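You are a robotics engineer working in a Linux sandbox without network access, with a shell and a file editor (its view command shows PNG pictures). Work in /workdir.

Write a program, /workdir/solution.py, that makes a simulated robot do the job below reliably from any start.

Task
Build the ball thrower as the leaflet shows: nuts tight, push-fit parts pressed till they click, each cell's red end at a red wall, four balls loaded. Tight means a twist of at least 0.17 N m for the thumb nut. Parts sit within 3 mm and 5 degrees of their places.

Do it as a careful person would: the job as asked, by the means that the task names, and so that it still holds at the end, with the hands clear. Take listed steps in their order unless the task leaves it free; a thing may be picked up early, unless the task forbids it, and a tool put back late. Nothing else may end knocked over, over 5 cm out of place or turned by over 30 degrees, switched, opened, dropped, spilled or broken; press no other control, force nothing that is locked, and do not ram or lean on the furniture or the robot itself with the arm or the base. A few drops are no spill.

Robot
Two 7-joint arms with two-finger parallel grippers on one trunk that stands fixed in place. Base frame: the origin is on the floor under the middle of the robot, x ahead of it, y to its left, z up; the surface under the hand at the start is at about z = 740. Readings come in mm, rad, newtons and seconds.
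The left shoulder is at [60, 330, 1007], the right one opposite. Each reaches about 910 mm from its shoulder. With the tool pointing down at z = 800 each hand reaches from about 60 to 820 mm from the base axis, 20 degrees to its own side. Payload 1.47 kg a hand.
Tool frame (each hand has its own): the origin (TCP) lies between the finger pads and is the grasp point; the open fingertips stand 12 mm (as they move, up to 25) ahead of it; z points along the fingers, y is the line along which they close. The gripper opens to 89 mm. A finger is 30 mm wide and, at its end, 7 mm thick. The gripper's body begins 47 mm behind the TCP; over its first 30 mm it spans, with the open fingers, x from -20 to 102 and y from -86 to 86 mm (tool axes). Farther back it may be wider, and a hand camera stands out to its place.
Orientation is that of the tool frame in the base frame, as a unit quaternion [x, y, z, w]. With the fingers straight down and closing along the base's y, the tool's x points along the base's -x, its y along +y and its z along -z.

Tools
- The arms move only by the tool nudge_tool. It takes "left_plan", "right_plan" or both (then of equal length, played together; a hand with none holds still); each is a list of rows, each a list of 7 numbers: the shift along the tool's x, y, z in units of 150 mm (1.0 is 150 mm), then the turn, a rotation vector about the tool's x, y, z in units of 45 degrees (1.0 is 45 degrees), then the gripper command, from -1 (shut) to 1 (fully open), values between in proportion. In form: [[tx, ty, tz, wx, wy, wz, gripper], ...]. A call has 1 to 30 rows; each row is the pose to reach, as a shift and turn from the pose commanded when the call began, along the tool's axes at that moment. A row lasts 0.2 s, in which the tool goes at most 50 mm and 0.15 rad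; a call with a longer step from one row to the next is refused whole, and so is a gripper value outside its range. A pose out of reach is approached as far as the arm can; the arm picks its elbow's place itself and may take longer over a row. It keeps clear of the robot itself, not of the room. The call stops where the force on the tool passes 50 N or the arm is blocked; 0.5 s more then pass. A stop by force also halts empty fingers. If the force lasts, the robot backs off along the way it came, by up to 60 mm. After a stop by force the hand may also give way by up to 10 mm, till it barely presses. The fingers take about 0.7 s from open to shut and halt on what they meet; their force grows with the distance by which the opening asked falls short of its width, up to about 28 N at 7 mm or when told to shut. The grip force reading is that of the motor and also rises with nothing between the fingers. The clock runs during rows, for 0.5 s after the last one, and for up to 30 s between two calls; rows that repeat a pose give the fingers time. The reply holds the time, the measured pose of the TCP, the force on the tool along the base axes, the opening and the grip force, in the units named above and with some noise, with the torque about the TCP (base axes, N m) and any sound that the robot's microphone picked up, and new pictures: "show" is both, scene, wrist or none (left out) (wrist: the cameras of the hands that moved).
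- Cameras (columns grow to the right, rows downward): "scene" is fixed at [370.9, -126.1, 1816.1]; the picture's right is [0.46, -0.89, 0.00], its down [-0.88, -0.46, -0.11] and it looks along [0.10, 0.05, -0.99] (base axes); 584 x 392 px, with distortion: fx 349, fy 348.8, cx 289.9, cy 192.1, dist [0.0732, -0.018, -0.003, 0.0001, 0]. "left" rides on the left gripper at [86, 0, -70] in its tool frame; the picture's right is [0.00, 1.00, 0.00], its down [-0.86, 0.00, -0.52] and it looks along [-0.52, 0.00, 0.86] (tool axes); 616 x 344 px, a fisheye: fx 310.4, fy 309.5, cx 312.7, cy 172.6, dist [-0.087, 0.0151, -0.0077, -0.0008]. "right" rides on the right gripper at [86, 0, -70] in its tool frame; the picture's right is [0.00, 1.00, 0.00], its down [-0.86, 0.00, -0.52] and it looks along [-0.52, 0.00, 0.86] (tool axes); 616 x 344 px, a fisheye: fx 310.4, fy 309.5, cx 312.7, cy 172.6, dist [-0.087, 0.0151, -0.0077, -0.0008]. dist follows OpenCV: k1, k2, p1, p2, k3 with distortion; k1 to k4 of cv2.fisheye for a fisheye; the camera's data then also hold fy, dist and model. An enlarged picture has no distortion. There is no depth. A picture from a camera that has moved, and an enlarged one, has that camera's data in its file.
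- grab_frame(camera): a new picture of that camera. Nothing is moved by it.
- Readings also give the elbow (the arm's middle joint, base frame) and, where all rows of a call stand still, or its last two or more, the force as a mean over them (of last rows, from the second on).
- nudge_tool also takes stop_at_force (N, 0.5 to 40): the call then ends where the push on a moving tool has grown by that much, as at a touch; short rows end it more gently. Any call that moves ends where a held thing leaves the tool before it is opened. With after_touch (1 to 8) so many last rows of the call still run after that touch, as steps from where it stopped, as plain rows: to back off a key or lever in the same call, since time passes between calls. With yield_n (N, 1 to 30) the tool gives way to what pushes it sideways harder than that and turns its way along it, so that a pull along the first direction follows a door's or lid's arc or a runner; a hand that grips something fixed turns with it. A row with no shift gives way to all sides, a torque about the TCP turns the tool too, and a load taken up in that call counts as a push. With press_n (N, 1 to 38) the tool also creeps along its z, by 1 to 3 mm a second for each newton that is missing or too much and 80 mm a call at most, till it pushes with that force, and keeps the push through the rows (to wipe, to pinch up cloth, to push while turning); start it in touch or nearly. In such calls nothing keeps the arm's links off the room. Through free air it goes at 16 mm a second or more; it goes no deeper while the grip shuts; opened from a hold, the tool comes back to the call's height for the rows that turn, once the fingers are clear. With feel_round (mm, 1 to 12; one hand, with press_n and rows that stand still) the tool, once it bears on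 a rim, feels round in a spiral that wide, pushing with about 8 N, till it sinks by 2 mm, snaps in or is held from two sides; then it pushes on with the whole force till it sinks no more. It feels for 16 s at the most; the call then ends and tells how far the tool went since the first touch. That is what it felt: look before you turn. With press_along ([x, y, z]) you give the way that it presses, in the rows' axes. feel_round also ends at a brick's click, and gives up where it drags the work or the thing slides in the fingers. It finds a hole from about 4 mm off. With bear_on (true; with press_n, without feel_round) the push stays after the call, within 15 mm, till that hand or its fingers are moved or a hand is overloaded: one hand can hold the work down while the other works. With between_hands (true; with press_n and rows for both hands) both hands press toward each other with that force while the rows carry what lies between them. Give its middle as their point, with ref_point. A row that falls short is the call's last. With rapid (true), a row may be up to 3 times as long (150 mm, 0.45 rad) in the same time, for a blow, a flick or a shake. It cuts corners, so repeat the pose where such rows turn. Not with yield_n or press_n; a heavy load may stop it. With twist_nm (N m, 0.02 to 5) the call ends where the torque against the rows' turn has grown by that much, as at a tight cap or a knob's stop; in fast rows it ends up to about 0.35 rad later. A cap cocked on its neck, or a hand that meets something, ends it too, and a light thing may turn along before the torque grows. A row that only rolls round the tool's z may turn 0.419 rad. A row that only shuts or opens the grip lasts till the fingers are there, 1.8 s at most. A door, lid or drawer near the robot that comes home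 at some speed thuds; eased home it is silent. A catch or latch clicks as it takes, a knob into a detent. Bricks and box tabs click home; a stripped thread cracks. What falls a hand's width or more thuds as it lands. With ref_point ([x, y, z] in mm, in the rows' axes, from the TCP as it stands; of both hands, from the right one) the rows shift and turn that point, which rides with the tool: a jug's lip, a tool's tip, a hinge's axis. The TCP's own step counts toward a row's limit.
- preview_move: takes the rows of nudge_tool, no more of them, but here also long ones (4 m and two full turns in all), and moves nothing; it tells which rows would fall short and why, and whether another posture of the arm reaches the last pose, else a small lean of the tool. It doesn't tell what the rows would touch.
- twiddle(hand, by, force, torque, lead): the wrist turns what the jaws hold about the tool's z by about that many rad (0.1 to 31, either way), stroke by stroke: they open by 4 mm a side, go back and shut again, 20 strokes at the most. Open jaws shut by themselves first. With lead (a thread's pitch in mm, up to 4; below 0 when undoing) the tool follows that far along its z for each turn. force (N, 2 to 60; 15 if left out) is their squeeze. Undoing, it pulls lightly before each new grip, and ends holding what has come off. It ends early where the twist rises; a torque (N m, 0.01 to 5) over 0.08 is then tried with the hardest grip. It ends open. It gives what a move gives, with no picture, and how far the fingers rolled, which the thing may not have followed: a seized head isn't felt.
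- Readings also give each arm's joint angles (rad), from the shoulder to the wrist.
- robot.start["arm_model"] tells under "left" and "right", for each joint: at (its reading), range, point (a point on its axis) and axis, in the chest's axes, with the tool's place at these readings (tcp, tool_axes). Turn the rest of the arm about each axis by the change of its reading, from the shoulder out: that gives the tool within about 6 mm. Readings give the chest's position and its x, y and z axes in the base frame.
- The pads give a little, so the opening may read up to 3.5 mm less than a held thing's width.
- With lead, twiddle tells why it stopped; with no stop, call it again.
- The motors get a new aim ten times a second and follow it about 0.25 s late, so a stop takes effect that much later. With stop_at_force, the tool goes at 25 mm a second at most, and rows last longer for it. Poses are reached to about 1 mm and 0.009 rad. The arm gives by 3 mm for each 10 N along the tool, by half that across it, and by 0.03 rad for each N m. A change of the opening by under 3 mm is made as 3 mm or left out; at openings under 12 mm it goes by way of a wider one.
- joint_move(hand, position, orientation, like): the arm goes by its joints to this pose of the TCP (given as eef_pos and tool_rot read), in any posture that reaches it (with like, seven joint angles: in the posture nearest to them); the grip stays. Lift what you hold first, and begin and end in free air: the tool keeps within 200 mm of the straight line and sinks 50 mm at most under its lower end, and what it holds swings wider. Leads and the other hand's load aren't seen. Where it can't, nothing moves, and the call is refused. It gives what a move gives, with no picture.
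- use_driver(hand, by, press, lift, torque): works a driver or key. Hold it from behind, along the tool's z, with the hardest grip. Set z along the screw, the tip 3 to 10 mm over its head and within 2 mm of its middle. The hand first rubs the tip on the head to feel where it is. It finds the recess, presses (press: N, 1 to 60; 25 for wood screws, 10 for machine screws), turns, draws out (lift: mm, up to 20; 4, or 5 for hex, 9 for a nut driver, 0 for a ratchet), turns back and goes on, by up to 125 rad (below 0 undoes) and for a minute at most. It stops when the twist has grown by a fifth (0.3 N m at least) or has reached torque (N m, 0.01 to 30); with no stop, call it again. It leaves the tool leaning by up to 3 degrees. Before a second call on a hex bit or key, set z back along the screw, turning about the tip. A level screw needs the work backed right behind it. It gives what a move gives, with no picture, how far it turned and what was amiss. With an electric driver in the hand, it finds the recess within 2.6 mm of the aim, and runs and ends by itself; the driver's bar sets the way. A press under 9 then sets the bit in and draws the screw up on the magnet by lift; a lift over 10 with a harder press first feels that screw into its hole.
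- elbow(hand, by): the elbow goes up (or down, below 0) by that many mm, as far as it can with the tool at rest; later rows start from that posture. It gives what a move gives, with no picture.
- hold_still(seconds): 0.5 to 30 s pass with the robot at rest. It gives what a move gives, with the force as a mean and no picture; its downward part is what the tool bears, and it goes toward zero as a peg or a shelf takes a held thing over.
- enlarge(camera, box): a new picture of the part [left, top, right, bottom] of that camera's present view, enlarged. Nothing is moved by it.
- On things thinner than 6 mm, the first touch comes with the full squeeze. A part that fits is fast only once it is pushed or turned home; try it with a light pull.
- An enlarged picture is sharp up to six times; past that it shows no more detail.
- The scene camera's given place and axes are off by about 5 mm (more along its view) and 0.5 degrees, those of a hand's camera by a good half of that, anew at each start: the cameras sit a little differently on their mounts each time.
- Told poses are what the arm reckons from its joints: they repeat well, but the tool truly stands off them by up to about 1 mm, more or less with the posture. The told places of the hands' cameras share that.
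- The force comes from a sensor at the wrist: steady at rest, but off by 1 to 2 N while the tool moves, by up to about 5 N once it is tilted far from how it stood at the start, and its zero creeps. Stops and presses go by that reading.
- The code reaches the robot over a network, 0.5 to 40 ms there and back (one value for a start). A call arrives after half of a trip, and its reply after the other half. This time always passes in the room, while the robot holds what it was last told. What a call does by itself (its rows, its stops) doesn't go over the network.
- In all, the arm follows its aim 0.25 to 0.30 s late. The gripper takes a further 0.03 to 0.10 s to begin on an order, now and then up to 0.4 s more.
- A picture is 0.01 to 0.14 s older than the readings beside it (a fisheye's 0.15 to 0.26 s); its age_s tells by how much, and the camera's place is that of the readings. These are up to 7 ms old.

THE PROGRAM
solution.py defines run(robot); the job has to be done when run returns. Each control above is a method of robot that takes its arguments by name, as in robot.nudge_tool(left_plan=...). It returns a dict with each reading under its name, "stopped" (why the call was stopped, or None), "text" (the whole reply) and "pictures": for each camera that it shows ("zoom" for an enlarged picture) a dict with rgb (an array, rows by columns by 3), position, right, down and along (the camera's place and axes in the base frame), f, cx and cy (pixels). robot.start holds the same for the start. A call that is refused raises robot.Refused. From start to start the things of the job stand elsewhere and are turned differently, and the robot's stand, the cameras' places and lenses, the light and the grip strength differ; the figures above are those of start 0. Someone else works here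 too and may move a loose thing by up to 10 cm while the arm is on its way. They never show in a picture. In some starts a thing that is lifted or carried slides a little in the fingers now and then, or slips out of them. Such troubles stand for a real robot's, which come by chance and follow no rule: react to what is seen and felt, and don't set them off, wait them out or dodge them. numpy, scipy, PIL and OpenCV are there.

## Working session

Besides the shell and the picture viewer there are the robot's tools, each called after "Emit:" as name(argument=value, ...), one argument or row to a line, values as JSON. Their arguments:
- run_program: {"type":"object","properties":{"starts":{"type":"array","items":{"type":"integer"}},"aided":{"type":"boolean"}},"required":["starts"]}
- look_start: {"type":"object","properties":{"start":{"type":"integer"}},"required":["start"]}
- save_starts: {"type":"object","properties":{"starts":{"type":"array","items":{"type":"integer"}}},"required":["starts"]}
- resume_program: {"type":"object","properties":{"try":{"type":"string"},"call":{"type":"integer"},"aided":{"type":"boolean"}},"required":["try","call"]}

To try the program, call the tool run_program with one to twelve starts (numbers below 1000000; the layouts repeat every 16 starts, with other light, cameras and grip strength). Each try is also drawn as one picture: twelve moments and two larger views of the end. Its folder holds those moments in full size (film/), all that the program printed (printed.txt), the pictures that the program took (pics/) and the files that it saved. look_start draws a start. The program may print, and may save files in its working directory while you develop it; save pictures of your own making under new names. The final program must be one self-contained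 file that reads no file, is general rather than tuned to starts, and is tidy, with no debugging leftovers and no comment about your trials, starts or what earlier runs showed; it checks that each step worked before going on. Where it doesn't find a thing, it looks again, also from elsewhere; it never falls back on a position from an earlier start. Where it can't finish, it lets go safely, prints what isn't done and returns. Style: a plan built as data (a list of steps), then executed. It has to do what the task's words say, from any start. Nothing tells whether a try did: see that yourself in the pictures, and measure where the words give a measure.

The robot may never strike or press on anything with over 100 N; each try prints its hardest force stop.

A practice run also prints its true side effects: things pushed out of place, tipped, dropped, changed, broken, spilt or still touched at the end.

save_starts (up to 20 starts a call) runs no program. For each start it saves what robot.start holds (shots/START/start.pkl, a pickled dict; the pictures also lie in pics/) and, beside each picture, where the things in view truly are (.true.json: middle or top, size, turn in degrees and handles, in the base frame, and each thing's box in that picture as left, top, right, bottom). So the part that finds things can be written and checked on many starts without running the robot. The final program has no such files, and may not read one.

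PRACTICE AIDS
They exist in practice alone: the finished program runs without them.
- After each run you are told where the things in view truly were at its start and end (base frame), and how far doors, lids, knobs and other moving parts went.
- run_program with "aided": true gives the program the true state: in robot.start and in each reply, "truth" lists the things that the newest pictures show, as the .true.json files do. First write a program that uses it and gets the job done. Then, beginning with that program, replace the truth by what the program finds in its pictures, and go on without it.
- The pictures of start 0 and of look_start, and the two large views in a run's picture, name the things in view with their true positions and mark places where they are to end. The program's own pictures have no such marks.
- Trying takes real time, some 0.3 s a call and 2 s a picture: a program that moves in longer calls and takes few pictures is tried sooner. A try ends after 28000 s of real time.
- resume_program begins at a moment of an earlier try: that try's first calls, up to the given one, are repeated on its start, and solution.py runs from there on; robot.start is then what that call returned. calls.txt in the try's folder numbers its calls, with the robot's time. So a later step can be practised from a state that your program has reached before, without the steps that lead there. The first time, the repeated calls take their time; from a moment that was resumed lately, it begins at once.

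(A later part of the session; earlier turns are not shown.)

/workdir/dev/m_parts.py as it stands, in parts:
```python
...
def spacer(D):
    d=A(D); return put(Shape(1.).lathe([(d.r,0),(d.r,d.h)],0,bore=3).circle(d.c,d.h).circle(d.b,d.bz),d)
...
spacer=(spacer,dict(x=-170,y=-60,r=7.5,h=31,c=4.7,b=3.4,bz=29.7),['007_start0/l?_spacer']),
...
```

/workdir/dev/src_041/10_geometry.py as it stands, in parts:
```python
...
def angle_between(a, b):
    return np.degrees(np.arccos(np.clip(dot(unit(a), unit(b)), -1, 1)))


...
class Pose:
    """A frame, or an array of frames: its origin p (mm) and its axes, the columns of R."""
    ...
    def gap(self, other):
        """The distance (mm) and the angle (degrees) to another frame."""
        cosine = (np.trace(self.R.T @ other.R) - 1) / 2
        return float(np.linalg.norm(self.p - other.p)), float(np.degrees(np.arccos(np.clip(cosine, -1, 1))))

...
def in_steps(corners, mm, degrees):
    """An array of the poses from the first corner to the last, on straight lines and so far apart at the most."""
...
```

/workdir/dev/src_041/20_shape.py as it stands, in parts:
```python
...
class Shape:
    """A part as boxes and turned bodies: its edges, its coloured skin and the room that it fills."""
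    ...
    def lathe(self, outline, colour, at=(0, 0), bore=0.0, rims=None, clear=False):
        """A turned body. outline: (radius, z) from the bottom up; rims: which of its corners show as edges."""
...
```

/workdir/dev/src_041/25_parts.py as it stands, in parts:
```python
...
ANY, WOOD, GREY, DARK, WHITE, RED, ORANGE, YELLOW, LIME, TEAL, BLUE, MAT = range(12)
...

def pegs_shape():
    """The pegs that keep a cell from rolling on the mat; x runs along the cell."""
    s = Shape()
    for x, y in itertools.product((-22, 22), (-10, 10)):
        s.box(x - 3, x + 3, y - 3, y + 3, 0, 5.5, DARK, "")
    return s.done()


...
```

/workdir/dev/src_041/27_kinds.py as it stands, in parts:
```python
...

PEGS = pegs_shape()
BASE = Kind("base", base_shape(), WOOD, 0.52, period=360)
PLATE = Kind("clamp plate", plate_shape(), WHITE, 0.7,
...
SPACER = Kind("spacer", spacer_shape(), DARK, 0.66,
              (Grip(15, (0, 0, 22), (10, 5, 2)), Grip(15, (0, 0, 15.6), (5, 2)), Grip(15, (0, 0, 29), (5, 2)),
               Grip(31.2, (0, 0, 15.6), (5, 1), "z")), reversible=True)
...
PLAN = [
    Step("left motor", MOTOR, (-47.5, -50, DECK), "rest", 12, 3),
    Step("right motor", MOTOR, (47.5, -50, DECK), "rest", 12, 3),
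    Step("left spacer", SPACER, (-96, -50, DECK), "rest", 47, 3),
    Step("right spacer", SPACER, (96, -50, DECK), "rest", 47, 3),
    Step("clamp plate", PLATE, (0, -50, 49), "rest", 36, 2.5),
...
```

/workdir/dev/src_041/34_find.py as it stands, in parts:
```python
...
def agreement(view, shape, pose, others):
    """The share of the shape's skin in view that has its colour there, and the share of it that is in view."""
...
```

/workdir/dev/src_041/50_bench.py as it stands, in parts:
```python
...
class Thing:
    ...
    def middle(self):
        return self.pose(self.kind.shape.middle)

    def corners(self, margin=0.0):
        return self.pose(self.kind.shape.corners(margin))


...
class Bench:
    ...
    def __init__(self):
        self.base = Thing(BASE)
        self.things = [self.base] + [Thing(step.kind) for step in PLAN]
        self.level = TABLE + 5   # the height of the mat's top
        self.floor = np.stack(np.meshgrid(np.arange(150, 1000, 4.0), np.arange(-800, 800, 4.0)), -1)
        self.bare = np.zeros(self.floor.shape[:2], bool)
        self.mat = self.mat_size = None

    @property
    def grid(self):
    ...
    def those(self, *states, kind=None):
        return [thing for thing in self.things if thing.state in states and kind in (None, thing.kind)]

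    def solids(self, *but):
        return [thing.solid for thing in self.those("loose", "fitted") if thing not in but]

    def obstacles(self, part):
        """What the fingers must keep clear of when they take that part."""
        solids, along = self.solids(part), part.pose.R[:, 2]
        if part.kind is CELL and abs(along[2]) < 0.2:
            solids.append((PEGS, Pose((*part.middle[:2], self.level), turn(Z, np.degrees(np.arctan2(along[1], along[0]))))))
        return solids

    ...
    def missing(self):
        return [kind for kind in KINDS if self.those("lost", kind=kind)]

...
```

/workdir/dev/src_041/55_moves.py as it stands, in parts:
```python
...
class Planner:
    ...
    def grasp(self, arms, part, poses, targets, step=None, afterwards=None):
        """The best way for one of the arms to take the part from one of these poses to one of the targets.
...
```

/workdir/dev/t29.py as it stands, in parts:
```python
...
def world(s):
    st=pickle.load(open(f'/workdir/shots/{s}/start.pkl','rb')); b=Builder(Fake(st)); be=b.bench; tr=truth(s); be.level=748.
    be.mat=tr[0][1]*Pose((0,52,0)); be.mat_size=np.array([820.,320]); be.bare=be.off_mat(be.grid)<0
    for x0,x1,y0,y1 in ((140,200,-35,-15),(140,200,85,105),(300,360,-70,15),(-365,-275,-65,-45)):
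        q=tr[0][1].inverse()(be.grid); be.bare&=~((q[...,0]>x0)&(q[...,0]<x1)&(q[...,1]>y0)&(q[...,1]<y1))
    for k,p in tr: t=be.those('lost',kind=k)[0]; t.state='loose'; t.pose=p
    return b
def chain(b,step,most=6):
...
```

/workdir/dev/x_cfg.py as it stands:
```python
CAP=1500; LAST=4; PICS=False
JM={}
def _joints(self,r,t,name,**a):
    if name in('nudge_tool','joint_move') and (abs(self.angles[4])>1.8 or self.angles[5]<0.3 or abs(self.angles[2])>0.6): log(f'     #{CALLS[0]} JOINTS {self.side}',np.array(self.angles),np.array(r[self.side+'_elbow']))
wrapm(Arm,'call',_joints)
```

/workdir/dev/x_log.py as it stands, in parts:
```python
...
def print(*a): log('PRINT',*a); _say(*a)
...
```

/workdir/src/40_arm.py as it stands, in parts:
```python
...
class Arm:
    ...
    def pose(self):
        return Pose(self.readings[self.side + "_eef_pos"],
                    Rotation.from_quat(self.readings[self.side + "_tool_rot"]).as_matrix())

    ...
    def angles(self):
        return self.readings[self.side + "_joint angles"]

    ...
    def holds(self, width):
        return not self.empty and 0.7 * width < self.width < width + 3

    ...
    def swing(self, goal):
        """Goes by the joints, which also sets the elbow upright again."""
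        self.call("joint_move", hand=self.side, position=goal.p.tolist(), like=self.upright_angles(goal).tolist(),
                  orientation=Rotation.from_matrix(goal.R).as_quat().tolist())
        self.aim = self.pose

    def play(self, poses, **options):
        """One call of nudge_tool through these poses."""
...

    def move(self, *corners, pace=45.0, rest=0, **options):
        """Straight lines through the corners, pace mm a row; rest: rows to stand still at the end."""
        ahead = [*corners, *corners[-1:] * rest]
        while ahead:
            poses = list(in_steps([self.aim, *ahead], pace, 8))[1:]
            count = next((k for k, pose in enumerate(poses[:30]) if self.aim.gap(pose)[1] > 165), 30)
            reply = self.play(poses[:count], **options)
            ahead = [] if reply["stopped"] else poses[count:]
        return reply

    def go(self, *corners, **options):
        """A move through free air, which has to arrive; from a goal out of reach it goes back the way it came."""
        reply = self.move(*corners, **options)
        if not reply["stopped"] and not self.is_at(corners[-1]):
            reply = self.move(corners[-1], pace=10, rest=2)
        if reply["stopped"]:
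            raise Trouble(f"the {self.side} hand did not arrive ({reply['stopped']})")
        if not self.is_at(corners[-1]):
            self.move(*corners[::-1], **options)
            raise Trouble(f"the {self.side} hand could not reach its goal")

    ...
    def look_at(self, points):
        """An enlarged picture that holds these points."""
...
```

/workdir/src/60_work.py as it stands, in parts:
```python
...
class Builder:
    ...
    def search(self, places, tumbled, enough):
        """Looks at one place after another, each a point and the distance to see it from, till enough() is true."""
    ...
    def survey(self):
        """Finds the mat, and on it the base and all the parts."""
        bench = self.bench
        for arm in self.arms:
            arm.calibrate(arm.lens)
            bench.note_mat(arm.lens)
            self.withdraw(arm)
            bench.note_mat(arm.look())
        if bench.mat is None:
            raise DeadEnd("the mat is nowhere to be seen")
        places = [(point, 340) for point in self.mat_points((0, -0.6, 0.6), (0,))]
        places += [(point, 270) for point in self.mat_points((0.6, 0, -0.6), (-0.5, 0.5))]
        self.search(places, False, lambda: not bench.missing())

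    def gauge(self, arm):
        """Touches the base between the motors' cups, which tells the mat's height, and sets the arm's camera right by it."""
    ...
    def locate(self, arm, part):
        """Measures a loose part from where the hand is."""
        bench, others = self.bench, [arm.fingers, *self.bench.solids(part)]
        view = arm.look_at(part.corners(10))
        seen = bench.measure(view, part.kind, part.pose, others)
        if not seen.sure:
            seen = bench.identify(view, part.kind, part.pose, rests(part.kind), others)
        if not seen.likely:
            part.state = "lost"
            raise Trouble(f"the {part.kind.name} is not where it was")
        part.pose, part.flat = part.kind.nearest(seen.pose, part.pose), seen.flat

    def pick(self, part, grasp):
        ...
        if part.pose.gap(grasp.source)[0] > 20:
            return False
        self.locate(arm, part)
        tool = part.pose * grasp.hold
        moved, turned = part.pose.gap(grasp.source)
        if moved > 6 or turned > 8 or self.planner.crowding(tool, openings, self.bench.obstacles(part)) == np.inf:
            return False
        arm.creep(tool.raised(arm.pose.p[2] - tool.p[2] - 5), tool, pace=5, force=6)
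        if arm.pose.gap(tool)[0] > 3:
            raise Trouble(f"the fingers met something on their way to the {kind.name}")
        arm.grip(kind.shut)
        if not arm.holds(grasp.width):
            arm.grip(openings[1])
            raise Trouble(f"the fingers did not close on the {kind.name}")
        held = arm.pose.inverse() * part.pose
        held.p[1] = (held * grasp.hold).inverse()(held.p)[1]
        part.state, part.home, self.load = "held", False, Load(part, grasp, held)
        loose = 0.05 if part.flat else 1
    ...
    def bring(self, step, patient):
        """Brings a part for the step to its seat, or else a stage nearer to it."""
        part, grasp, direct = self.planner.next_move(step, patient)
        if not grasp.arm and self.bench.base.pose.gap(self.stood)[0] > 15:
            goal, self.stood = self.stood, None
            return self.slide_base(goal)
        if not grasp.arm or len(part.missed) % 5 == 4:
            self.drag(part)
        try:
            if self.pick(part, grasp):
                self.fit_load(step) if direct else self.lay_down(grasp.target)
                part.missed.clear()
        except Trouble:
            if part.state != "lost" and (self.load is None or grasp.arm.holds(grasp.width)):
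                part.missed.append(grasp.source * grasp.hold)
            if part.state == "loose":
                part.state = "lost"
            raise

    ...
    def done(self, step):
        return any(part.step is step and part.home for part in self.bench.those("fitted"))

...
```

```bash
cd /workdir; cp dev/solution_037.py solution.py; cut -c1-190 runs/043_start28/printed.txt | head -75
```

```text
gate 5.4 [ 480.  310. 1007.] [ 0.07 -0.19 -0.02  2.13 -0.    1.2  -2.3 ] [  57.  331. 1305.] 
(np.float64(335.0), np.float64(54.771168465565445), array(401.99), np.float64(-119.63429421736151)) (np.float64(260.0), np.float64(15.000820274332339), array(369.92), np.float64(-79.58591381
===== swing
--
  rows 6.8 [491. 284. 993.] [ 0.05 -0.18  0.03  2.17  0.06  1.09 -1.83] [  59.  329. 1305.] 
  rows 8.1 [501. 260. 978.] [ 0.04 -0.16  0.08  2.21  0.11  0.98 -1.34] [  65.  326. 1305.] 
  rows 9.5 [511. 234. 964.] [ 0.03 -0.15  0.13  2.26  0.18  0.85 -0.86] [  69.  323. 1304.] 
  rows 10.8 [523. 209. 950.] [ 0.03 -0.11  0.18  2.29  0.23  0.72 -0.36] [  78.  320. 1304.] 
  rows 12.2 [533. 183. 935.] [ 0.03 -0.07  0.23  2.32  0.29  0.59  0.12] [  92.  317. 1303.] 
     swung 13.2 [533. 184. 935.] [ 0.25 -0.07  0.01  2.32  0.27  0.59  0.13] [  92.  321. 1303.] 
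  rows 14.5 [541. 164. 925.] [ 0.25 -0.03  0.05  2.33  0.34  0.49  0.51] [ 103.  316. 1301.] 
  rows 15.8 [552. 139. 911.] [0.28 0.04 0.08 2.33 0.46 0.36 0.95] [ 121.  308. 1298.] 
  rows 17.0 [560. 120. 900.] [0.31 0.1  0.09 2.33 0.58 0.25 1.26] [ 135.  300. 1294.] 
--
  rows 18.7 [560. 120. 901.] [ 0.42  0.25 -0.04  1.95  0.05  0.86  1.94] [ 173.  281. 1278.] 
  rows 20.4 [560. 120. 900.] [ 0.62  0.19 -0.12  2.09 -0.56  0.71  2.33] [ 151.  273. 1285.] 
  rows 21.8 [560. 120. 900.] [ 0.75  0.19 -0.16  2.17 -1.13  0.75  2.59] [ 144.  263. 1285.] 
  rows 22.9 [560. 120. 900.] [ 0.83  0.24 -0.15  2.2  -1.43  0.92  2.75] [ 147.  246. 1279.] 
--
  rows 24.3 [559. 119. 906.] [ 0.78  0.2  -0.14  2.19 -1.29  0.83  2.14] [ 142.  259. 1284.] 
  rows 25.6 [560. 120. 912.] [ 0.71  0.16 -0.12  2.17 -1.12  0.76  1.52] [ 139.  270. 1288.] 
  rows 27.0 [560. 120. 919.] [ 0.65  0.15 -0.09  2.14 -0.9   0.74  0.89] [ 139.  276. 1289.] 
  rows 28.3 [561. 120. 925.] [ 0.58  0.14 -0.05  2.1  -0.68  0.74  0.26] [ 139.  281. 1290.] 
  rows 29.7 [560. 120. 931.] [ 0.51  0.15 -0.01  2.05 -0.48  0.79 -0.35] [ 143.  284. 1289.] 
  rows 31.1 [559. 120. 937.] [ 0.43  0.17  0.04  1.97 -0.29  0.87 -0.98] [ 150.  286. 1287.] 
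  rows 32.4 [561. 121. 944.] [ 0.34  0.21  0.1   1.87 -0.15  0.99 -1.59] [ 163.  288. 1283.] 
  rows 33.7 [560. 120. 948.] [ 0.28  0.24  0.14  1.8  -0.07  1.08 -2.04] [ 174.  290. 1279.] 
  rows 34.5 [560. 119. 950.] [ 0.26  0.26  0.16  1.77 -0.05  1.12 -2.18] [ 179.  290. 1277.] 
end 34.5 [560. 119. 950.] [ 0.26  0.26  0.16  1.77 -0.05  1.12 -2.18] [ 179.  290. 1277.] 
elbow 35.3 [560. 120. 950.] [ 0.26  0.26  0.16  1.77 -0.05  1.12 -2.18] [ 179.  290. 1277.] ['left hand out of reach, approached as far as the arm can: row 1']
swung 36.2 [560. 120. 950.] [ 0.41  0.26 -0.01  1.77  0.    1.12 -2.22] [ 175.  281. 1277.] 
===== elbow
--
  rows 37.5 [561. 120. 944.] [ 0.43  0.22 -0.04  1.86  0.04  1.   -1.75] [ 165.  285. 1282.] 
  rows 38.9 [560. 120. 937.] [ 0.46  0.18 -0.08  1.95  0.08  0.89 -1.27] [ 155.  288. 1286.] 
  rows 40.2 [560. 120. 929.] [ 0.48  0.15 -0.11  2.03  0.13  0.77 -0.8 ] [ 147.  291. 1289.] 
  rows 41.5 [560. 120. 924.] [ 0.5   0.13 -0.13  2.09  0.15  0.68 -0.43] [ 142.  293. 1291.] 
  rows 42.7 [560. 121. 920.] [ 0.51  0.11 -0.14  2.15  0.22  0.6  -0.08] [ 137.  295. 1292.] 
  rows 44.0 [560. 120. 914.] [ 0.53  0.1  -0.15  2.21  0.3   0.49  0.34] [ 134.  296. 1293.] 
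  rows 45.4 [560. 120. 908.] [ 0.55  0.1  -0.16  2.26  0.38  0.39  0.73] [ 132.  296. 1294.] 
  rows 46.7 [560. 120. 903.] [ 0.56  0.1  -0.16  2.3   0.55  0.32  1.06] [ 132.  295. 1294.] 
  rows 47.7 [560. 119. 900.] [ 0.57  0.1  -0.16  2.32  0.63  0.26  1.22] [ 133.  293. 1293.] 
--
  rows 49.4 [560. 120. 900.] [ 0.73  0.26 -0.37  1.95  0.17  0.87  1.85] [ 165.  262. 1277.] 
     elbow 50.2 [560. 120. 900.] [ 0.73  0.26 -0.37  1.95  0.17  0.86  1.85] [ 165.  262. 1277.] ['left hand out of reach, approached as far as the arm can: row 1']
  rows 52.0 [560. 120. 900.] [ 0.96  0.21 -0.47  2.1  -0.45  0.67  2.25] [ 141.  256. 1284.] 
     elbow 52.8 [560. 120. 900.] [ 0.96  0.21 -0.47  2.1  -0.45  0.67  2.25] [ 141.  256. 1284.] ['left hand out of reach, approached as far as the arm can: row 1']
  rows 54.2 [560. 120. 900.] [ 1.12  0.22 -0.55  2.18 -1.06  0.69  2.56] [ 132.  246. 1283.] 
     elbow 55.0 [560. 120. 900.] [ 1.12  0.22 -0.55  2.18 -1.05  0.69  2.56] [ 132.  246. 1283.] ['left hand out of reach, approached as far as the arm can: row 1']
  rows 56.2 [560. 120. 900.] [ 1.21  0.28 -0.56  2.21 -1.37  0.83  2.74] [ 129.  225. 1277.] 
     elbow 57.0 [560. 120. 900.] [ 1.21  0.28 -0.56  2.21 -1.37  0.83  2.74] [ 129.  225. 1277.] ['left hand out of reach, approached as far as the arm can: row 1']
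--
  rows 58.4 [560. 120. 906.] [ 1.14  0.22 -0.53  2.2  -1.23  0.76  2.12] [ 129.  242. 1283.] 
     elbow 59.2 [560. 119. 906.] [ 1.14  0.22 -0.53  2.19 -1.23  0.76  2.12] [ 129.  242. 1283.] ['left hand out of reach, approached as far as the arm can: row 1']
  rows 60.6 [560. 119. 912.] [ 1.06  0.18 -0.49  2.17 -1.04  0.72  1.49] [ 130.  255. 1286.] 
     elbow 61.4 [560. 119. 912.] [ 1.06  0.18 -0.49  2.17 -1.04  0.72  1.49] [ 130.  255. 1286.] ['left hand out of reach, approached as far as the arm can: row 1']
  rows 62.8 [560. 120. 919.] [ 0.98  0.16 -0.44  2.15 -0.84  0.7   0.85] [ 130.  265. 1289.] 
     elbow 63.6 [560. 120. 918.] [ 0.98  0.16 -0.44  2.15 -0.84  0.7   0.86] [ 130.  265. 1289.] ['left hand out of reach, approached as far as the arm can: row 1']
  rows 65.0 [560. 119. 925.] [ 0.9   0.15 -0.38  2.11 -0.61  0.72  0.22] [ 133.  271. 1290.] 
     elbow 65.8 [560. 120. 925.] [ 0.9   0.15 -0.38  2.11 -0.62  0.71  0.22] [ 133.  271. 1290.] ['left hand out of reach, approached as far as the arm can: row 1']
  rows 67.2 [560. 120. 931.] [ 0.81  0.15 -0.32  2.05 -0.42  0.77 -0.39] [ 137.  273. 1289.] 
     elbow 68.0 [560. 120. 931.] [ 0.81  0.15 -0.32  2.05 -0.42  0.77 -0.39] [ 137.  273. 1289.] ['left hand out of reach, approached as far as the arm can: row 1']
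  rows 69.5 [560. 120. 938.] [ 0.72  0.17 -0.26  1.97 -0.23  0.87 -1.01] [ 144.  274. 1287.] 
     elbow 70.4 [560. 120. 938.] [ 0.72  0.17 -0.26  1.97 -0.23  0.87 -1.01] [ 144.  274. 1287.] ['left hand out of reach, approached as far as the arm can: row 1']
  rows 71.7 [560. 120. 944.] [ 0.62  0.21 -0.19  1.87 -0.08  0.99 -1.63] [ 157.  274. 1283.] 
  rows 73.1 [561. 120. 948.] [ 0.6   0.24 -0.21  1.81  0.03  1.07 -2.11] [ 165.  272. 1279.] 
     elbow 73.9 [561. 121. 948.] [ 0.6   0.24 -0.21  1.81  0.03  1.07 -2.11] [ 165.  272. 1279.] ['left hand out of reach, approached as far as the arm can: row 1']
  rows 74.7 [560. 120. 950.] [ 0.57  0.26 -0.19  1.77  0.06  1.12 -2.26] [ 171.  271. 1277.] 
end 74.7 [560. 120. 950.] [ 0.57  0.26 -0.19  1.77  0.06  1.12 -2.26] [ 171.  271. 1277.] 
elbow 75.5 [560. 120. 950.] [ 0.57  0.26 -0.19  1.77  0.06  1.12 -2.26] [ 171.  271. 1277.] ['left hand out of reach, approached as far as the arm can: row 1']
swung 76.5 [560. 120. 950.] [ 0.39  0.26  0.01  1.77 -0.    1.12 -2.22] [ 176.  282. 1277.] 
===== None
--
  rows 77.9 [561. 120. 944.] [ 0.42  0.21 -0.04  1.86  0.04  1.   -1.75] [ 164.  285. 1282.] 
  rows 79.2 [560. 121. 937.] [ 0.44  0.18 -0.07  1.95  0.08  0.89 -1.28] [ 155.  289. 1286.] 
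```

```bash
cd /workdir; python3 - <<'E'
def sub(p,a,b):
    s=open(p).read(); assert s.count(a)==1,(p,a,s.count(a)); open(p,'w').write(s.replace(a,b))
p='/workdir/src/40_arm.py'
s=open(p).read()
sub(p,s[s.index('    def move(self, *corners'):s.index('    def go(self')],'''    def move(self, *corners, pace=45.0, rest=0, **options):
        """Straight lines through the corners, pace mm a row; rest: rows to stand still at the end.

        Turning a tool that leans far makes the elbow drift aside, so in free air it goes in stages and sets that right.
        """
        ahead = [*corners, *corners[-1:] * rest]
        staged = not options and max(angle_between(pose.R[:, 2], -Z) for pose in (self.aim, *corners)) > 35
        while ahead:
            poses = list(in_steps([self.aim, *ahead], pace, 8))[1:]
            count = next((k for k, pose in enumerate(poses[:30]) if self.aim.gap(pose)[1] > (30 if staged else 165)), 30)
            reply = self.play(poses[:count], **options)
            ahead = [] if reply["stopped"] else poses[count:]
            if staged and not reply["stopped"] and 0.2 < abs(self.angles[2]) < 0.8:
                self.swing(self.aim)
        return reply

''')
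p='/workdir/src/60_work.py'
sub(p,'''        """Measures a loose part from where the hand is."""
        bench, others = self.bench, [arm.fingers, *self.bench.solids(part)]
        view = arm.look_at(part.corners(10))
''','''        """Measures a loose part anew from where the hand is, unless something hides it from there."""
        bench, others = self.bench, [arm.fingers, *self.bench.solids(part)]
        view = arm.look_at(part.corners(10))
        if agreement(view, *part.solid, others)[1] < 0.2:
            return
''')
sub(p,"        if arm.pose.gap(tool)[0] > 3:\n","        if arm.pose.gap(tool)[0] > 6:\n")
sub(p,'''            if part.state != "lost" and (self.load is None or grasp.arm.holds(grasp.width)):''','''            if self.load is None or grasp.arm.holds(grasp.width):''')
sub(p,'''        self.search(places, False, lambda: not bench.missing())
''','''        self.search(places, False, lambda: not bench.missing())
        bench.pegs = [spacer.middle[:2] for spacer in bench.those("loose", kind=SPACER)]
''')
p='/workdir/src/50_bench.py'
sub(p,'''        self.mat = self.mat_size = None
''','''        self.mat = self.mat_size = None
        self.pegs = []           # the places of the pegs that the spacers come on
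''')
sub(p,'''        solids, along = self.solids(part), part.pose.R[:, 2]
''','''        solids, along = self.solids(part) + [(PEG, Pose((*peg, self.level))) for peg in self.pegs], part.pose.R[:, 2]
''')
sub(p,'(PEGS, Pose','(CHOCKS, Pose')
sub('/workdir/src/27_kinds.py','PEGS = pegs_shape()\n','CHOCKS = chocks_shape()\nPEG = Shape().lathe([(2.7, 0), (2.7, 11)], WOOD).done()\n')
sub('/workdir/src/25_parts.py','''def pegs_shape():
    """The pegs that keep''','''def chocks_shape():
    """The chocks that keep''')
E
grep -n "PEGS\|pegs_shape" src/*.py; export OMP_NUM_THREADS=1; cat > /tmp/t.py <<'E'
exec(open('/workdir/dev/t29.py').read())
for s in (0,15):
    b=world(s); b.bench.pegs=[t.middle[:2] for t in b.bench.those('loose',kind=SPACER)]
    print(s,[chain(b,st)[0] for st in PLAN[:7]])
print(PEG.low,PEG.high,len(PEG.points))
E
python3 /tmp/t.py; grep -h "inspect\|located" runs/035_start17/log.txt | head -3; sed -i 's/CAP=1500/CAP=1350/' dev/x_cfg.py; ./build.sh dev/x_log.py dev/x_run.py dev/x_drop.py dev/x_cfg.py
```

```text
0 [['L3.5'], ['L3.8'], ['L3.0'], ['R3.5'], ['R4.0'], ['L2.8'], ['L3.3']]
15 [['L3.6'], ['L3.8'], ['L3.1'], ['L3.4'], ['R4.4'], ['L3.0'], ['L3.3']]
[-2.61 -2.61  0.  ] [ 2.61  2.61 11.  ] 84
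2511 solution.py
```

```bash
cd /workdir; ls; ls runs | tail -20; cat dev/x_cfg.py; wc -l solution.py src/*.py
```

```text
build.sh
dev
pics
runs
shots
solution.py
src
start0
037_start226
037_start229
038_start230
038_start233
038_start234
038_start235
038_start236
038_start238
038_start239
039_start239
040_start239
041_start230
041_start233
041_start239
042_start23
042_start230
042_start239
042_start28
042_start3
043_start28
CAP=1350; LAST=4; PICS=False
JM={}
def _joints(self,r,t,name,**a):
    if name in('nudge_tool','joint_move') and (abs(self.angles[4])>1.8 or self.angles[5]<0.3 or abs(self.angles[2])>0.6): log(f'     #{CALLS[0]} JOINTS {self.side}',np.array(self.angles),np.array(r[self.side+'_elbow']))
wrapm(Arm,'call',_joints)
  2511 solution.py
    10 src/00_head.py
    85 src/10_geometry.py
   208 src/20_shape.py
   136 src/25_parts.py
   142 src/27_kinds.py
   107 src/30_view.py
    77 src/32_fit.py
   188 src/34_find.py
   252 src/40_arm.py
   298 src/50_bench.py
   282 src/55_moves.py
   541 src/60_work.py
  4837 total
```

Emit:
run_program(
  starts=[3,230,239,23,13],
)

```text
start 3: the program ran to its end; ended at 466 s after 247 calls; force stops 0; side effects: none; picture: runs/044_start3/film.png
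truly, at the start (base frame, mm): thrower base middle [541.0, -1.0, 781.0], turned -97.0 degrees; clamp plate middle [556.0, -174.0, 760.0], turned -7.0 degrees; motor middle [566.0, 167.0, 781.0], turned -97.0 degrees; spacer middle [502.0, 175.0, 764.0], turned -97.0 degrees; motor middle [573.0, 227.0, 781.0], turned -97.0 degrees; spacer middle [508.0, 229.0, 764.0], turned -97.0 degrees; practice ball middle [663.0, 307.0, 768.0], turned -97.0 degrees; practice ball middle [655.0, 237.0, 768.0], turned -97.0 degrees; practice ball middle [733.0, 298.0, 768.0], turned -97.0 degrees; practice ball middle [724.0, 229.0, 768.0], turned -97.0 degrees; thumb nut middle [521.0, 293.0, 755.0], turned -97.0 degrees; flywheel middle [666.0, -263.0, 759.0], turned -97.0 degrees; lithium cell middle [448.0, -322.0, 757.0], turned -97.0 degrees; thumb nut middle [528.0, 353.0, 755.0], turned -97.0 degrees; flywheel middle [655.0, -352.0, 759.0], turned -97.0 degrees; lithium cell middle [502.0, -329.0, 757.0], turned -97.0 degrees
truly, at the end (base frame, mm): thrower base middle [541.0, -1.0, 781.0], turned -97.0 degrees; clamp plate middle [556.0, -174.0, 760.0], turned -7.0 degrees; motor middle [486.0, -43.0, 799.0], turned 102.0 degrees; spacer middle [502.0, 100.0, 782.0], turned -109.0 degrees; motor middle [497.0, 52.0, 799.0], turned -129.0 degrees; spacer middle [480.0, -90.0, 782.0], turned -173.0 degrees; practice ball middle [663.0, 307.0, 768.0], turned -97.0 degrees; practice ball middle [655.0, 237.0, 768.0], turned -97.0 degrees; practice ball middle [733.0, 298.0, 768.0], turned -97.0 degrees; practice ball middle [724.0, 229.0, 768.0], turned -97.0 degrees; thumb nut middle [521.0, 293.0, 755.0], turned -97.0 degrees; flywheel middle [666.0, -263.0,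 759.0], turned -97.0 degrees; lithium cell middle [448.0, -322.0, 757.0], turned -97.0 degrees; thumb nut middle [528.0, 353.0, 755.0], turned -97.0 degrees; flywheel middle [655.0, -352.0, 759.0], turned -97.0 degrees; lithium cell middle [502.0, -329.0, 757.0], turned -97.0 degrees
left motor: the left hand did not arrive (dropped for the test)
left motor: done
right motor: the right hand did not arrive (dropped for the test)
right motor: done
left spacer: the left hand did not arrive (dropped for the test)
left spacer: done
right spacer: the left hand did not arrive (dropped for the test)
right spacer: done
The thrower is built and loaded.

start 230: the program ran to its end; ended at 540 s after 279 calls; force stops 0; side effects: none; picture: runs/044_start230/film.png
truly, at the start (base frame, mm): thrower base middle [522.0, -91.0, 781.0], turned -90.0 degrees; clamp plate middle [559.0, -261.0, 760.0], turned 0.0 degrees; motor middle [526.0, 79.0, 781.0], turned -90.0 degrees; spacer middle [461.0, 79.0, 764.0], turned -90.0 degrees; motor middle [526.0, 139.0, 781.0], turned -90.0 degrees; spacer middle [461.0, 134.0, 764.0], turned -90.0 degrees; practice ball middle [605.0, 229.0, 768.0], turned -90.0 degrees; practice ball middle [606.0, 159.0, 768.0], turned -90.0 degrees; practice ball middle [675.0, 230.0, 768.0], turned -90.0 degrees; practice ball middle [676.0, 160.0, 768.0], turned -90.0 degrees; thumb nut middle [466.0, 199.0, 755.0], turned -90.0 degrees; flywheel middle [679.0, -335.0, 759.0], turned -90.0 degrees; lithium cell middle [470.0, -421.0, 757.0], turned -90.0 degrees; thumb nut middle [465.0, 259.0, 755.0], turned -90.0 degrees; flywheel middle [680.0, -425.0, 759.0], turned -90.0 degrees; lithium cell middle [525.0, -421.0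, 757.0], turned -90.0 degrees
truly, at the end (base frame, mm): thrower base middle [515.0, -93.0, 781.0], turned -92.0 degrees; clamp plate middle [559.0, -261.0, 760.0], turned 0.0 degrees; motor middle [464.0, -139.0, 799.0], turned -175.0 degrees; spacer middle [469.0, 4.0, 782.0], turned -100.0 degrees; motor middle [467.0, -44.0, 799.0], turned -112.0 degrees; spacer middle [461.0, -187.0, 782.0], turned -105.0 degrees; practice ball middle [605.0, 229.0, 768.0], turned -90.0 degrees; practice ball middle [606.0, 159.0, 768.0], turned -90.0 degrees; practice ball middle [675.0, 230.0, 768.0], turned -90.0 degrees; practice ball middle [676.0, 160.0, 768.0], turned -90.0 degrees; thumb nut middle [466.0, 199.0, 755.0], turned -90.0 degrees; flywheel middle [679.0, -335.0, 759.0], turned -90.0 degrees; lithium cell middle [470.0, -421.0, 757.0], turned -90.0 degrees; thumb nut middle [465.0, 259.0, 755.0], turned -90.0 degrees; flywheel middle [680.0, -425.0, 759.0], turned -90.0 degrees; lithium cell middle [525.0, -421.0, 757.0], turned -90.0 degrees
left motor: the left hand did not arrive (dropped for the test)
left motor: done
right motor: the right hand did not arrive (dropped for the test)
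right motor: it has slipped in the fingers
right motor: done
left spacer: the left hand did not arrive (dropped for the test)
left spacer: done
right spacer: the right hand did not arrive (dropped for the test)
right spacer: done
The thrower is built and loaded.

start 239: the program ran to its end; ended at 430 s after 244 calls; force stops 0; side effects: none; picture: runs/044_start239/film.png
truly, at the start (base frame, mm): thrower base middle [538.0, 10.0, 781.0], turned -95.0 degrees; clamp plate middle [557.0, -162.0, 760.0], turned -5.0 degrees; motor middle [558.0, 179.0, 781.0], turned -95.0 degrees; spacer middle [494.0, 185.0, 764.0], turned -95.0 degrees; motor middle [564.0, 239.0, 781.0], turned -95.0 degrees; spacer middle [499.0, 240.0, 764.0], turned -95.0 degrees; practice ball middle [652.0, 321.0, 768.0], turned -95.0 degrees; practice ball middle [645.0, 252.0, 768.0], turned -95.0 degrees; practice ball middle [721.0, 315.0, 768.0], turned -95.0 degrees; practice ball middle [715.0, 245.0, 768.0], turned -95.0 degrees; thumb nut middle [510.0, 304.0, 755.0], turned -95.0 degrees; flywheel middle [670.0, -248.0, 759.0], turned -95.0 degrees; lithium cell middle [453.0, -313.0, 757.0], turned -95.0 degrees; thumb nut middle [515.0, 364.0, 755.0], turned -95.0 degrees; flywheel middle [662.0, -337.0, 759.0], turned -95.0 degrees; lithium cell middle [508.0, -318.0, 757.0], turned -95.0 degrees
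truly, at the end (base frame, mm): thrower base middle [538.0, 10.0, 781.0], turned -95.0 degrees; clamp plate middle [557.0, -162.0, 760.0], turned -5.0 degrees; motor middle [492.0, 62.0, 799.0], turned -95.0 degrees; spacer middle [479.0, -81.0, 782.0], turned -131.0 degrees; motor middle [483.0, -33.0, 799.0], turned 40.0 degrees; spacer middle [496.0, 110.0, 782.0], turned -146.0 degrees; practice ball middle [652.0, 321.0, 768.0], turned -95.0 degrees; practice ball middle [645.0, 252.0, 768.0], turned -95.0 degrees; practice ball middle [721.0, 315.0, 768.0], turned -95.0 degrees; practice ball middle [715.0, 245.0, 768.0], turned -95.0 degrees; thumb nut middle [510.0, 304.0, 755.0], turned -95.0 degrees; flywheel middle [670.0, -248.0, 759.0], turned -95.0 degrees; lithium cell middle [453.0, -313.0, 757.0], turned -95.0 degrees; thumb nut middle [515.0, 364.0, 755.0], turned -95.0 degrees; flywheel middle [662.0, -337.0, 759.0], turned -95.0 degrees; lithium cell middle [508.0, -318.0, 757.0], turned -95.0 degrees
left motor: the left hand did not arrive (dropped for the test)
left motor: done
right motor: the left hand did not arrive (dropped for the test)
right motor: the right hand did not arrive (stopped in row 8 (right hand): the held thing left the tool; the commanded pose is now the measured one)
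right motor: done
left spacer: the left hand did not arrive (dropped for the test)
left spacer: done
right spacer: the left hand did not arrive (dropped for the test)
right spacer: done
The thrower is built and loaded.

start 23: the program ran to its end; ended at 455 s after 242 calls; force stops 0; side effects: none; picture: runs/044_start23/film.png
truly, at the start (base frame, mm): thrower base middle [613.0, 21.0, 781.0], turned -94.0 degrees; clamp plate middle [637.0, -151.0, 760.0], turned -4.0 degrees; motor middle [628.0, 190.0, 781.0], turned -94.0 degrees; spacer middle [563.0, 194.0, 764.0], turned -94.0 degrees; motor middle [632.0, 250.0, 781.0], turned -94.0 degrees; spacer middle [567.0, 249.0, 764.0], turned -94.0 degrees; practice ball middle [718.0, 335.0, 768.0], turned -94.0 degrees; practice ball middle [713.0, 265.0, 768.0], turned -94.0 degrees; practice ball middle [787.0, 331.0, 768.0], turned -94.0 degrees; practice ball middle [783.0, 261.0, 768.0], turned -94.0 degrees; thumb nut middle [576.0, 314.0, 755.0], turned -94.0 degrees; flywheel middle [752.0, -233.0, 759.0], turned -94.0 degrees; lithium cell middle [537.0, -305.0, 757.0], turned -94.0 degrees; thumb nut middle [580.0, 374.0, 755.0], turned -94.0 degrees; flywheel middle [746.0, -323.0, 759.0], turned -94.0 degrees; lithium cell middle [592.0, -308.0, 757.0], turned -94.0 degrees
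truly, at the end (base frame, mm): thrower base middle [613.0, 21.0, 781.0], turned -94.0 degrees; clamp plate middle [637.0, -151.0, 760.0], turned -4.0 degrees; motor middle [559.0, -23.0, 799.0], turned 124.0 degrees; spacer middle [569.0, 121.0, 782.0], turned -105.0 degrees; motor middle [566.0, 71.0, 799.0], turned -137.0 degrees; spacer middle [557.0, -73.0, 782.0], turned -147.0 degrees; practice ball middle [718.0, 335.0, 768.0], turned -94.0 degrees; practice ball middle [713.0, 265.0, 768.0], turned -94.0 degrees; practice ball middle [787.0, 331.0, 768.0], turned -94.0 degrees; practice ball middle [783.0, 261.0, 768.0], turned -94.0 degrees; thumb nut middle [576.0, 314.0, 755.0], turned -94.0 degrees; flywheel middle [752.0, -233.0, 759.0], turned -94.0 degrees; lithium cell middle [537.0, -305.0, 757.0], turned -94.0 degrees; thumb nut middle [580.0, 374.0, 755.0], turned -94.0 degrees; flywheel middle [746.0, -323.0, 759.0], turned -94.0 degrees; lithium cell middle [592.0, -308.0, 757.0], turned -94.0 degrees
left motor: the left hand did not arrive (dropped for the test)
left motor: done
right motor: the left hand did not arrive (dropped for the test)
right motor: done
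left spacer: the left hand did not arrive (dropped for the test)
left spacer: done
right spacer: the left hand did not arrive (dropped for the test)
right spacer: done
The thrower is built and loaded.

start 13: the program ran to its end; ended at 542 s after 294 calls; force stops 0; side effects: none; picture: runs/044_start13/film.png
truly, at the start (base frame, mm): thrower base middle [652.0, 33.0, 781.0], turned -94.0 degrees; clamp plate middle [675.0, -139.0, 760.0], turned -4.0 degrees; motor middle [668.0, 202.0, 781.0], turned -94.0 degrees; spacer middle [603.0, 207.0, 764.0], turned -94.0 degrees; motor middle [672.0, 262.0, 781.0], turned -94.0 degrees; spacer middle [607.0, 262.0, 764.0], turned -94.0 degrees; practice ball middle [758.0, 347.0, 768.0], turned -94.0 degrees; practice ball middle [754.0, 277.0, 768.0], turned -94.0 degrees; practice ball middle [828.0, 342.0, 768.0], turned -94.0 degrees; practice ball middle [823.0, 272.0, 768.0], turned -94.0 degrees; thumb nut middle [617.0, 326.0, 755.0], turned -94.0 degrees; flywheel middle [790.0, -222.0, 759.0], turned -94.0 degrees; lithium cell middle [574.0, -292.0, 757.0], turned -94.0 degrees; thumb nut middle [621.0, 386.0, 755.0], turned -94.0 degrees; flywheel middle [784.0, -312.0, 759.0], turned -94.0 degrees; lithium cell middle [629.0, -296.0, 757.0], turned -94.0 degrees
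truly, at the end (base frame, mm): thrower base middle [652.0, 33.0, 781.0], turned -94.0 degrees; clamp plate middle [675.0, -139.0, 760.0], turned -4.0 degrees; motor middle [605.0, 84.0, 799.0], turned -90.0 degrees; spacer middle [608.0, 132.0, 782.0], turned -100.0 degrees; motor middle [599.0, -11.0, 799.0], turned -90.0 degrees; spacer middle [596.0, -59.0, 782.0], turned -123.0 degrees; practice ball middle [758.0, 347.0, 768.0], turned -94.0 degrees; practice ball middle [754.0, 277.0, 768.0], turned -94.0 degrees; practice ball middle [828.0, 342.0, 768.0], turned -94.0 degrees; practice ball middle [823.0, 272.0, 768.0], turned -94.0 degrees; thumb nut middle [617.0, 326.0, 755.0], turned -94.0 degrees; flywheel middle [790.0, -222.0, 759.0], turned -94.0 degrees; lithium cell middle [574.0, -292.0, 757.0], turned -94.0 degrees; thumb nut middle [621.0, 386.0, 755.0], turned -94.0 degrees; flywheel middle [784.0, -312.0, 759.0], turned -94.0 degrees; lithium cell middle [629.0, -296.0, 757.0], turned -94.0 degrees
left motor: the left hand did not arrive (dropped for the test)
left motor: done
right motor: the motor is not where it was
right motor: the left hand did not arrive (dropped for the test)
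right motor: the left hand did not arrive (stopped in row 18 (left hand): the held thing left the tool; the commanded pose is now the measured one)
right motor: done
left spacer: the left hand did not arrive (dropped for the test)
left spacer: done
right spacer: the left hand did not arrive (dropped for the test)
right spacer: done
```

```bash
cd /workdir; for s in 3 230 239 23 13; do echo == $s; grep -E "leant|at its end|JOINTS" runs/044_start$s/log.txt | cut -c1-200 | head -30; done
```

```text
== 3
== 230
== 239
     #118 JOINTS left [ 0.49  0.9   0.42  1.48  0.85  0.2  -1.69] [ 278.8  190.  1152.1]
     #120 JOINTS left [ 0.68  1.09  0.27  1.15  1.57  0.29 -2.05] [ 272.   141.1 1097.1]
== 23
     #112 JOINTS left [ 0.09  0.42 -0.12  2.09 -1.56  0.27 -1.17] [ 226.8  320.9 1253. ]
     #115 JOINTS left [ 0.1   0.51 -0.13  2.04 -1.71  0.27 -0.98] [ 248.9  318.  1237. ]
     #116 JOINTS left [ 0.1   0.51 -0.13  2.04 -1.71  0.27 -0.98] [ 248.9  318.  1237. ]
== 13
     #92 JOINTS left [-0.14  0.3   0.29  2.1   0.55  0.26 -2.01] [ 194.9  333.9 1272. ]
     #94 JOINTS left [ 0.02  0.28  0.12  2.08  1.1   0.26 -2.08] [ 192.1  320.8 1274. ]
     #95 JOINTS left [-0.06  0.29  0.17  2.06  1.48  0.28 -2.  ] [ 194.8  329.2 1272. ]
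     #96 JOINTS left [-0.07  0.5   0.14  1.99  2.    0.33 -2.39] [ 246.   335.1 1239.1]
     #99 JOINTS left [-0.07  0.42  0.16  2.02  1.87  0.3  -2.24] [ 226.   334.  1253.9]
     #100 JOINTS left [-0.03  0.28  0.12  2.06  1.2   0.29 -2.  ] [ 191.   327.1 1274.1]
     #108 JOINTS left [-0.1   0.26  0.17  2.11  1.18  0.28 -2.08] [ 184.9  333.9 1276.9]
     #112 JOINTS left [ 0.01  0.45  0.    2.06  2.    0.42 -2.37] [ 235.1  327.1 1248. ]
     #115 JOINTS left [ 0.02  0.55 -0.02  2.03  2.08  0.45 -2.47] [ 257.   326.2 1229.8]
     #116 JOINTS left [ 0.02  0.55 -0.02  2.03  2.08  0.45 -2.47] [ 257.   326.2 1229.8]
     #120 JOINTS left [ 0.03  0.43 -0.02  2.09  1.93  0.41 -2.42] [ 231.1  325.9 1251. ]
     #121 JOINTS left [ 0.03  0.35 -0.02  2.12  1.8   0.39 -2.29] [ 209.8  325.9 1264. ]
     #137 JOINTS left [-0.    0.46  0.01  2.06  1.97  0.43 -2.36] [ 236.1  330.  1247. ]
     #140 JOINTS left [ 0.01  0.55 -0.01  2.03  2.08  0.46 -2.48] [ 257.   327.9 1230. ]
     #141 JOINTS left [ 0.01  0.55 -0.01  2.03  2.07  0.45 -2.47] [ 257.   327.9 1230. ]
     #144 JOINTS left [ 0.18  0.46 -0.1   2.04  1.21  0.29 -2.44] [ 234.1  303.8 1247. ]
     #148 JOINTS left [ 0.64  0.49 -0.52  2.06 -0.87  0.23 -1.49] [ 218.1  245.9 1245.1]
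     #201 JOINTS left [ 0.21  0.64 -0.12  1.95 -1.83  0.72  2.54] [ 274.   290.9 1210. ]
     #202 JOINTS left [ 0.21  0.64 -0.12  1.96 -1.83  0.72  2.54] [ 273.   290.  1210.9]
```

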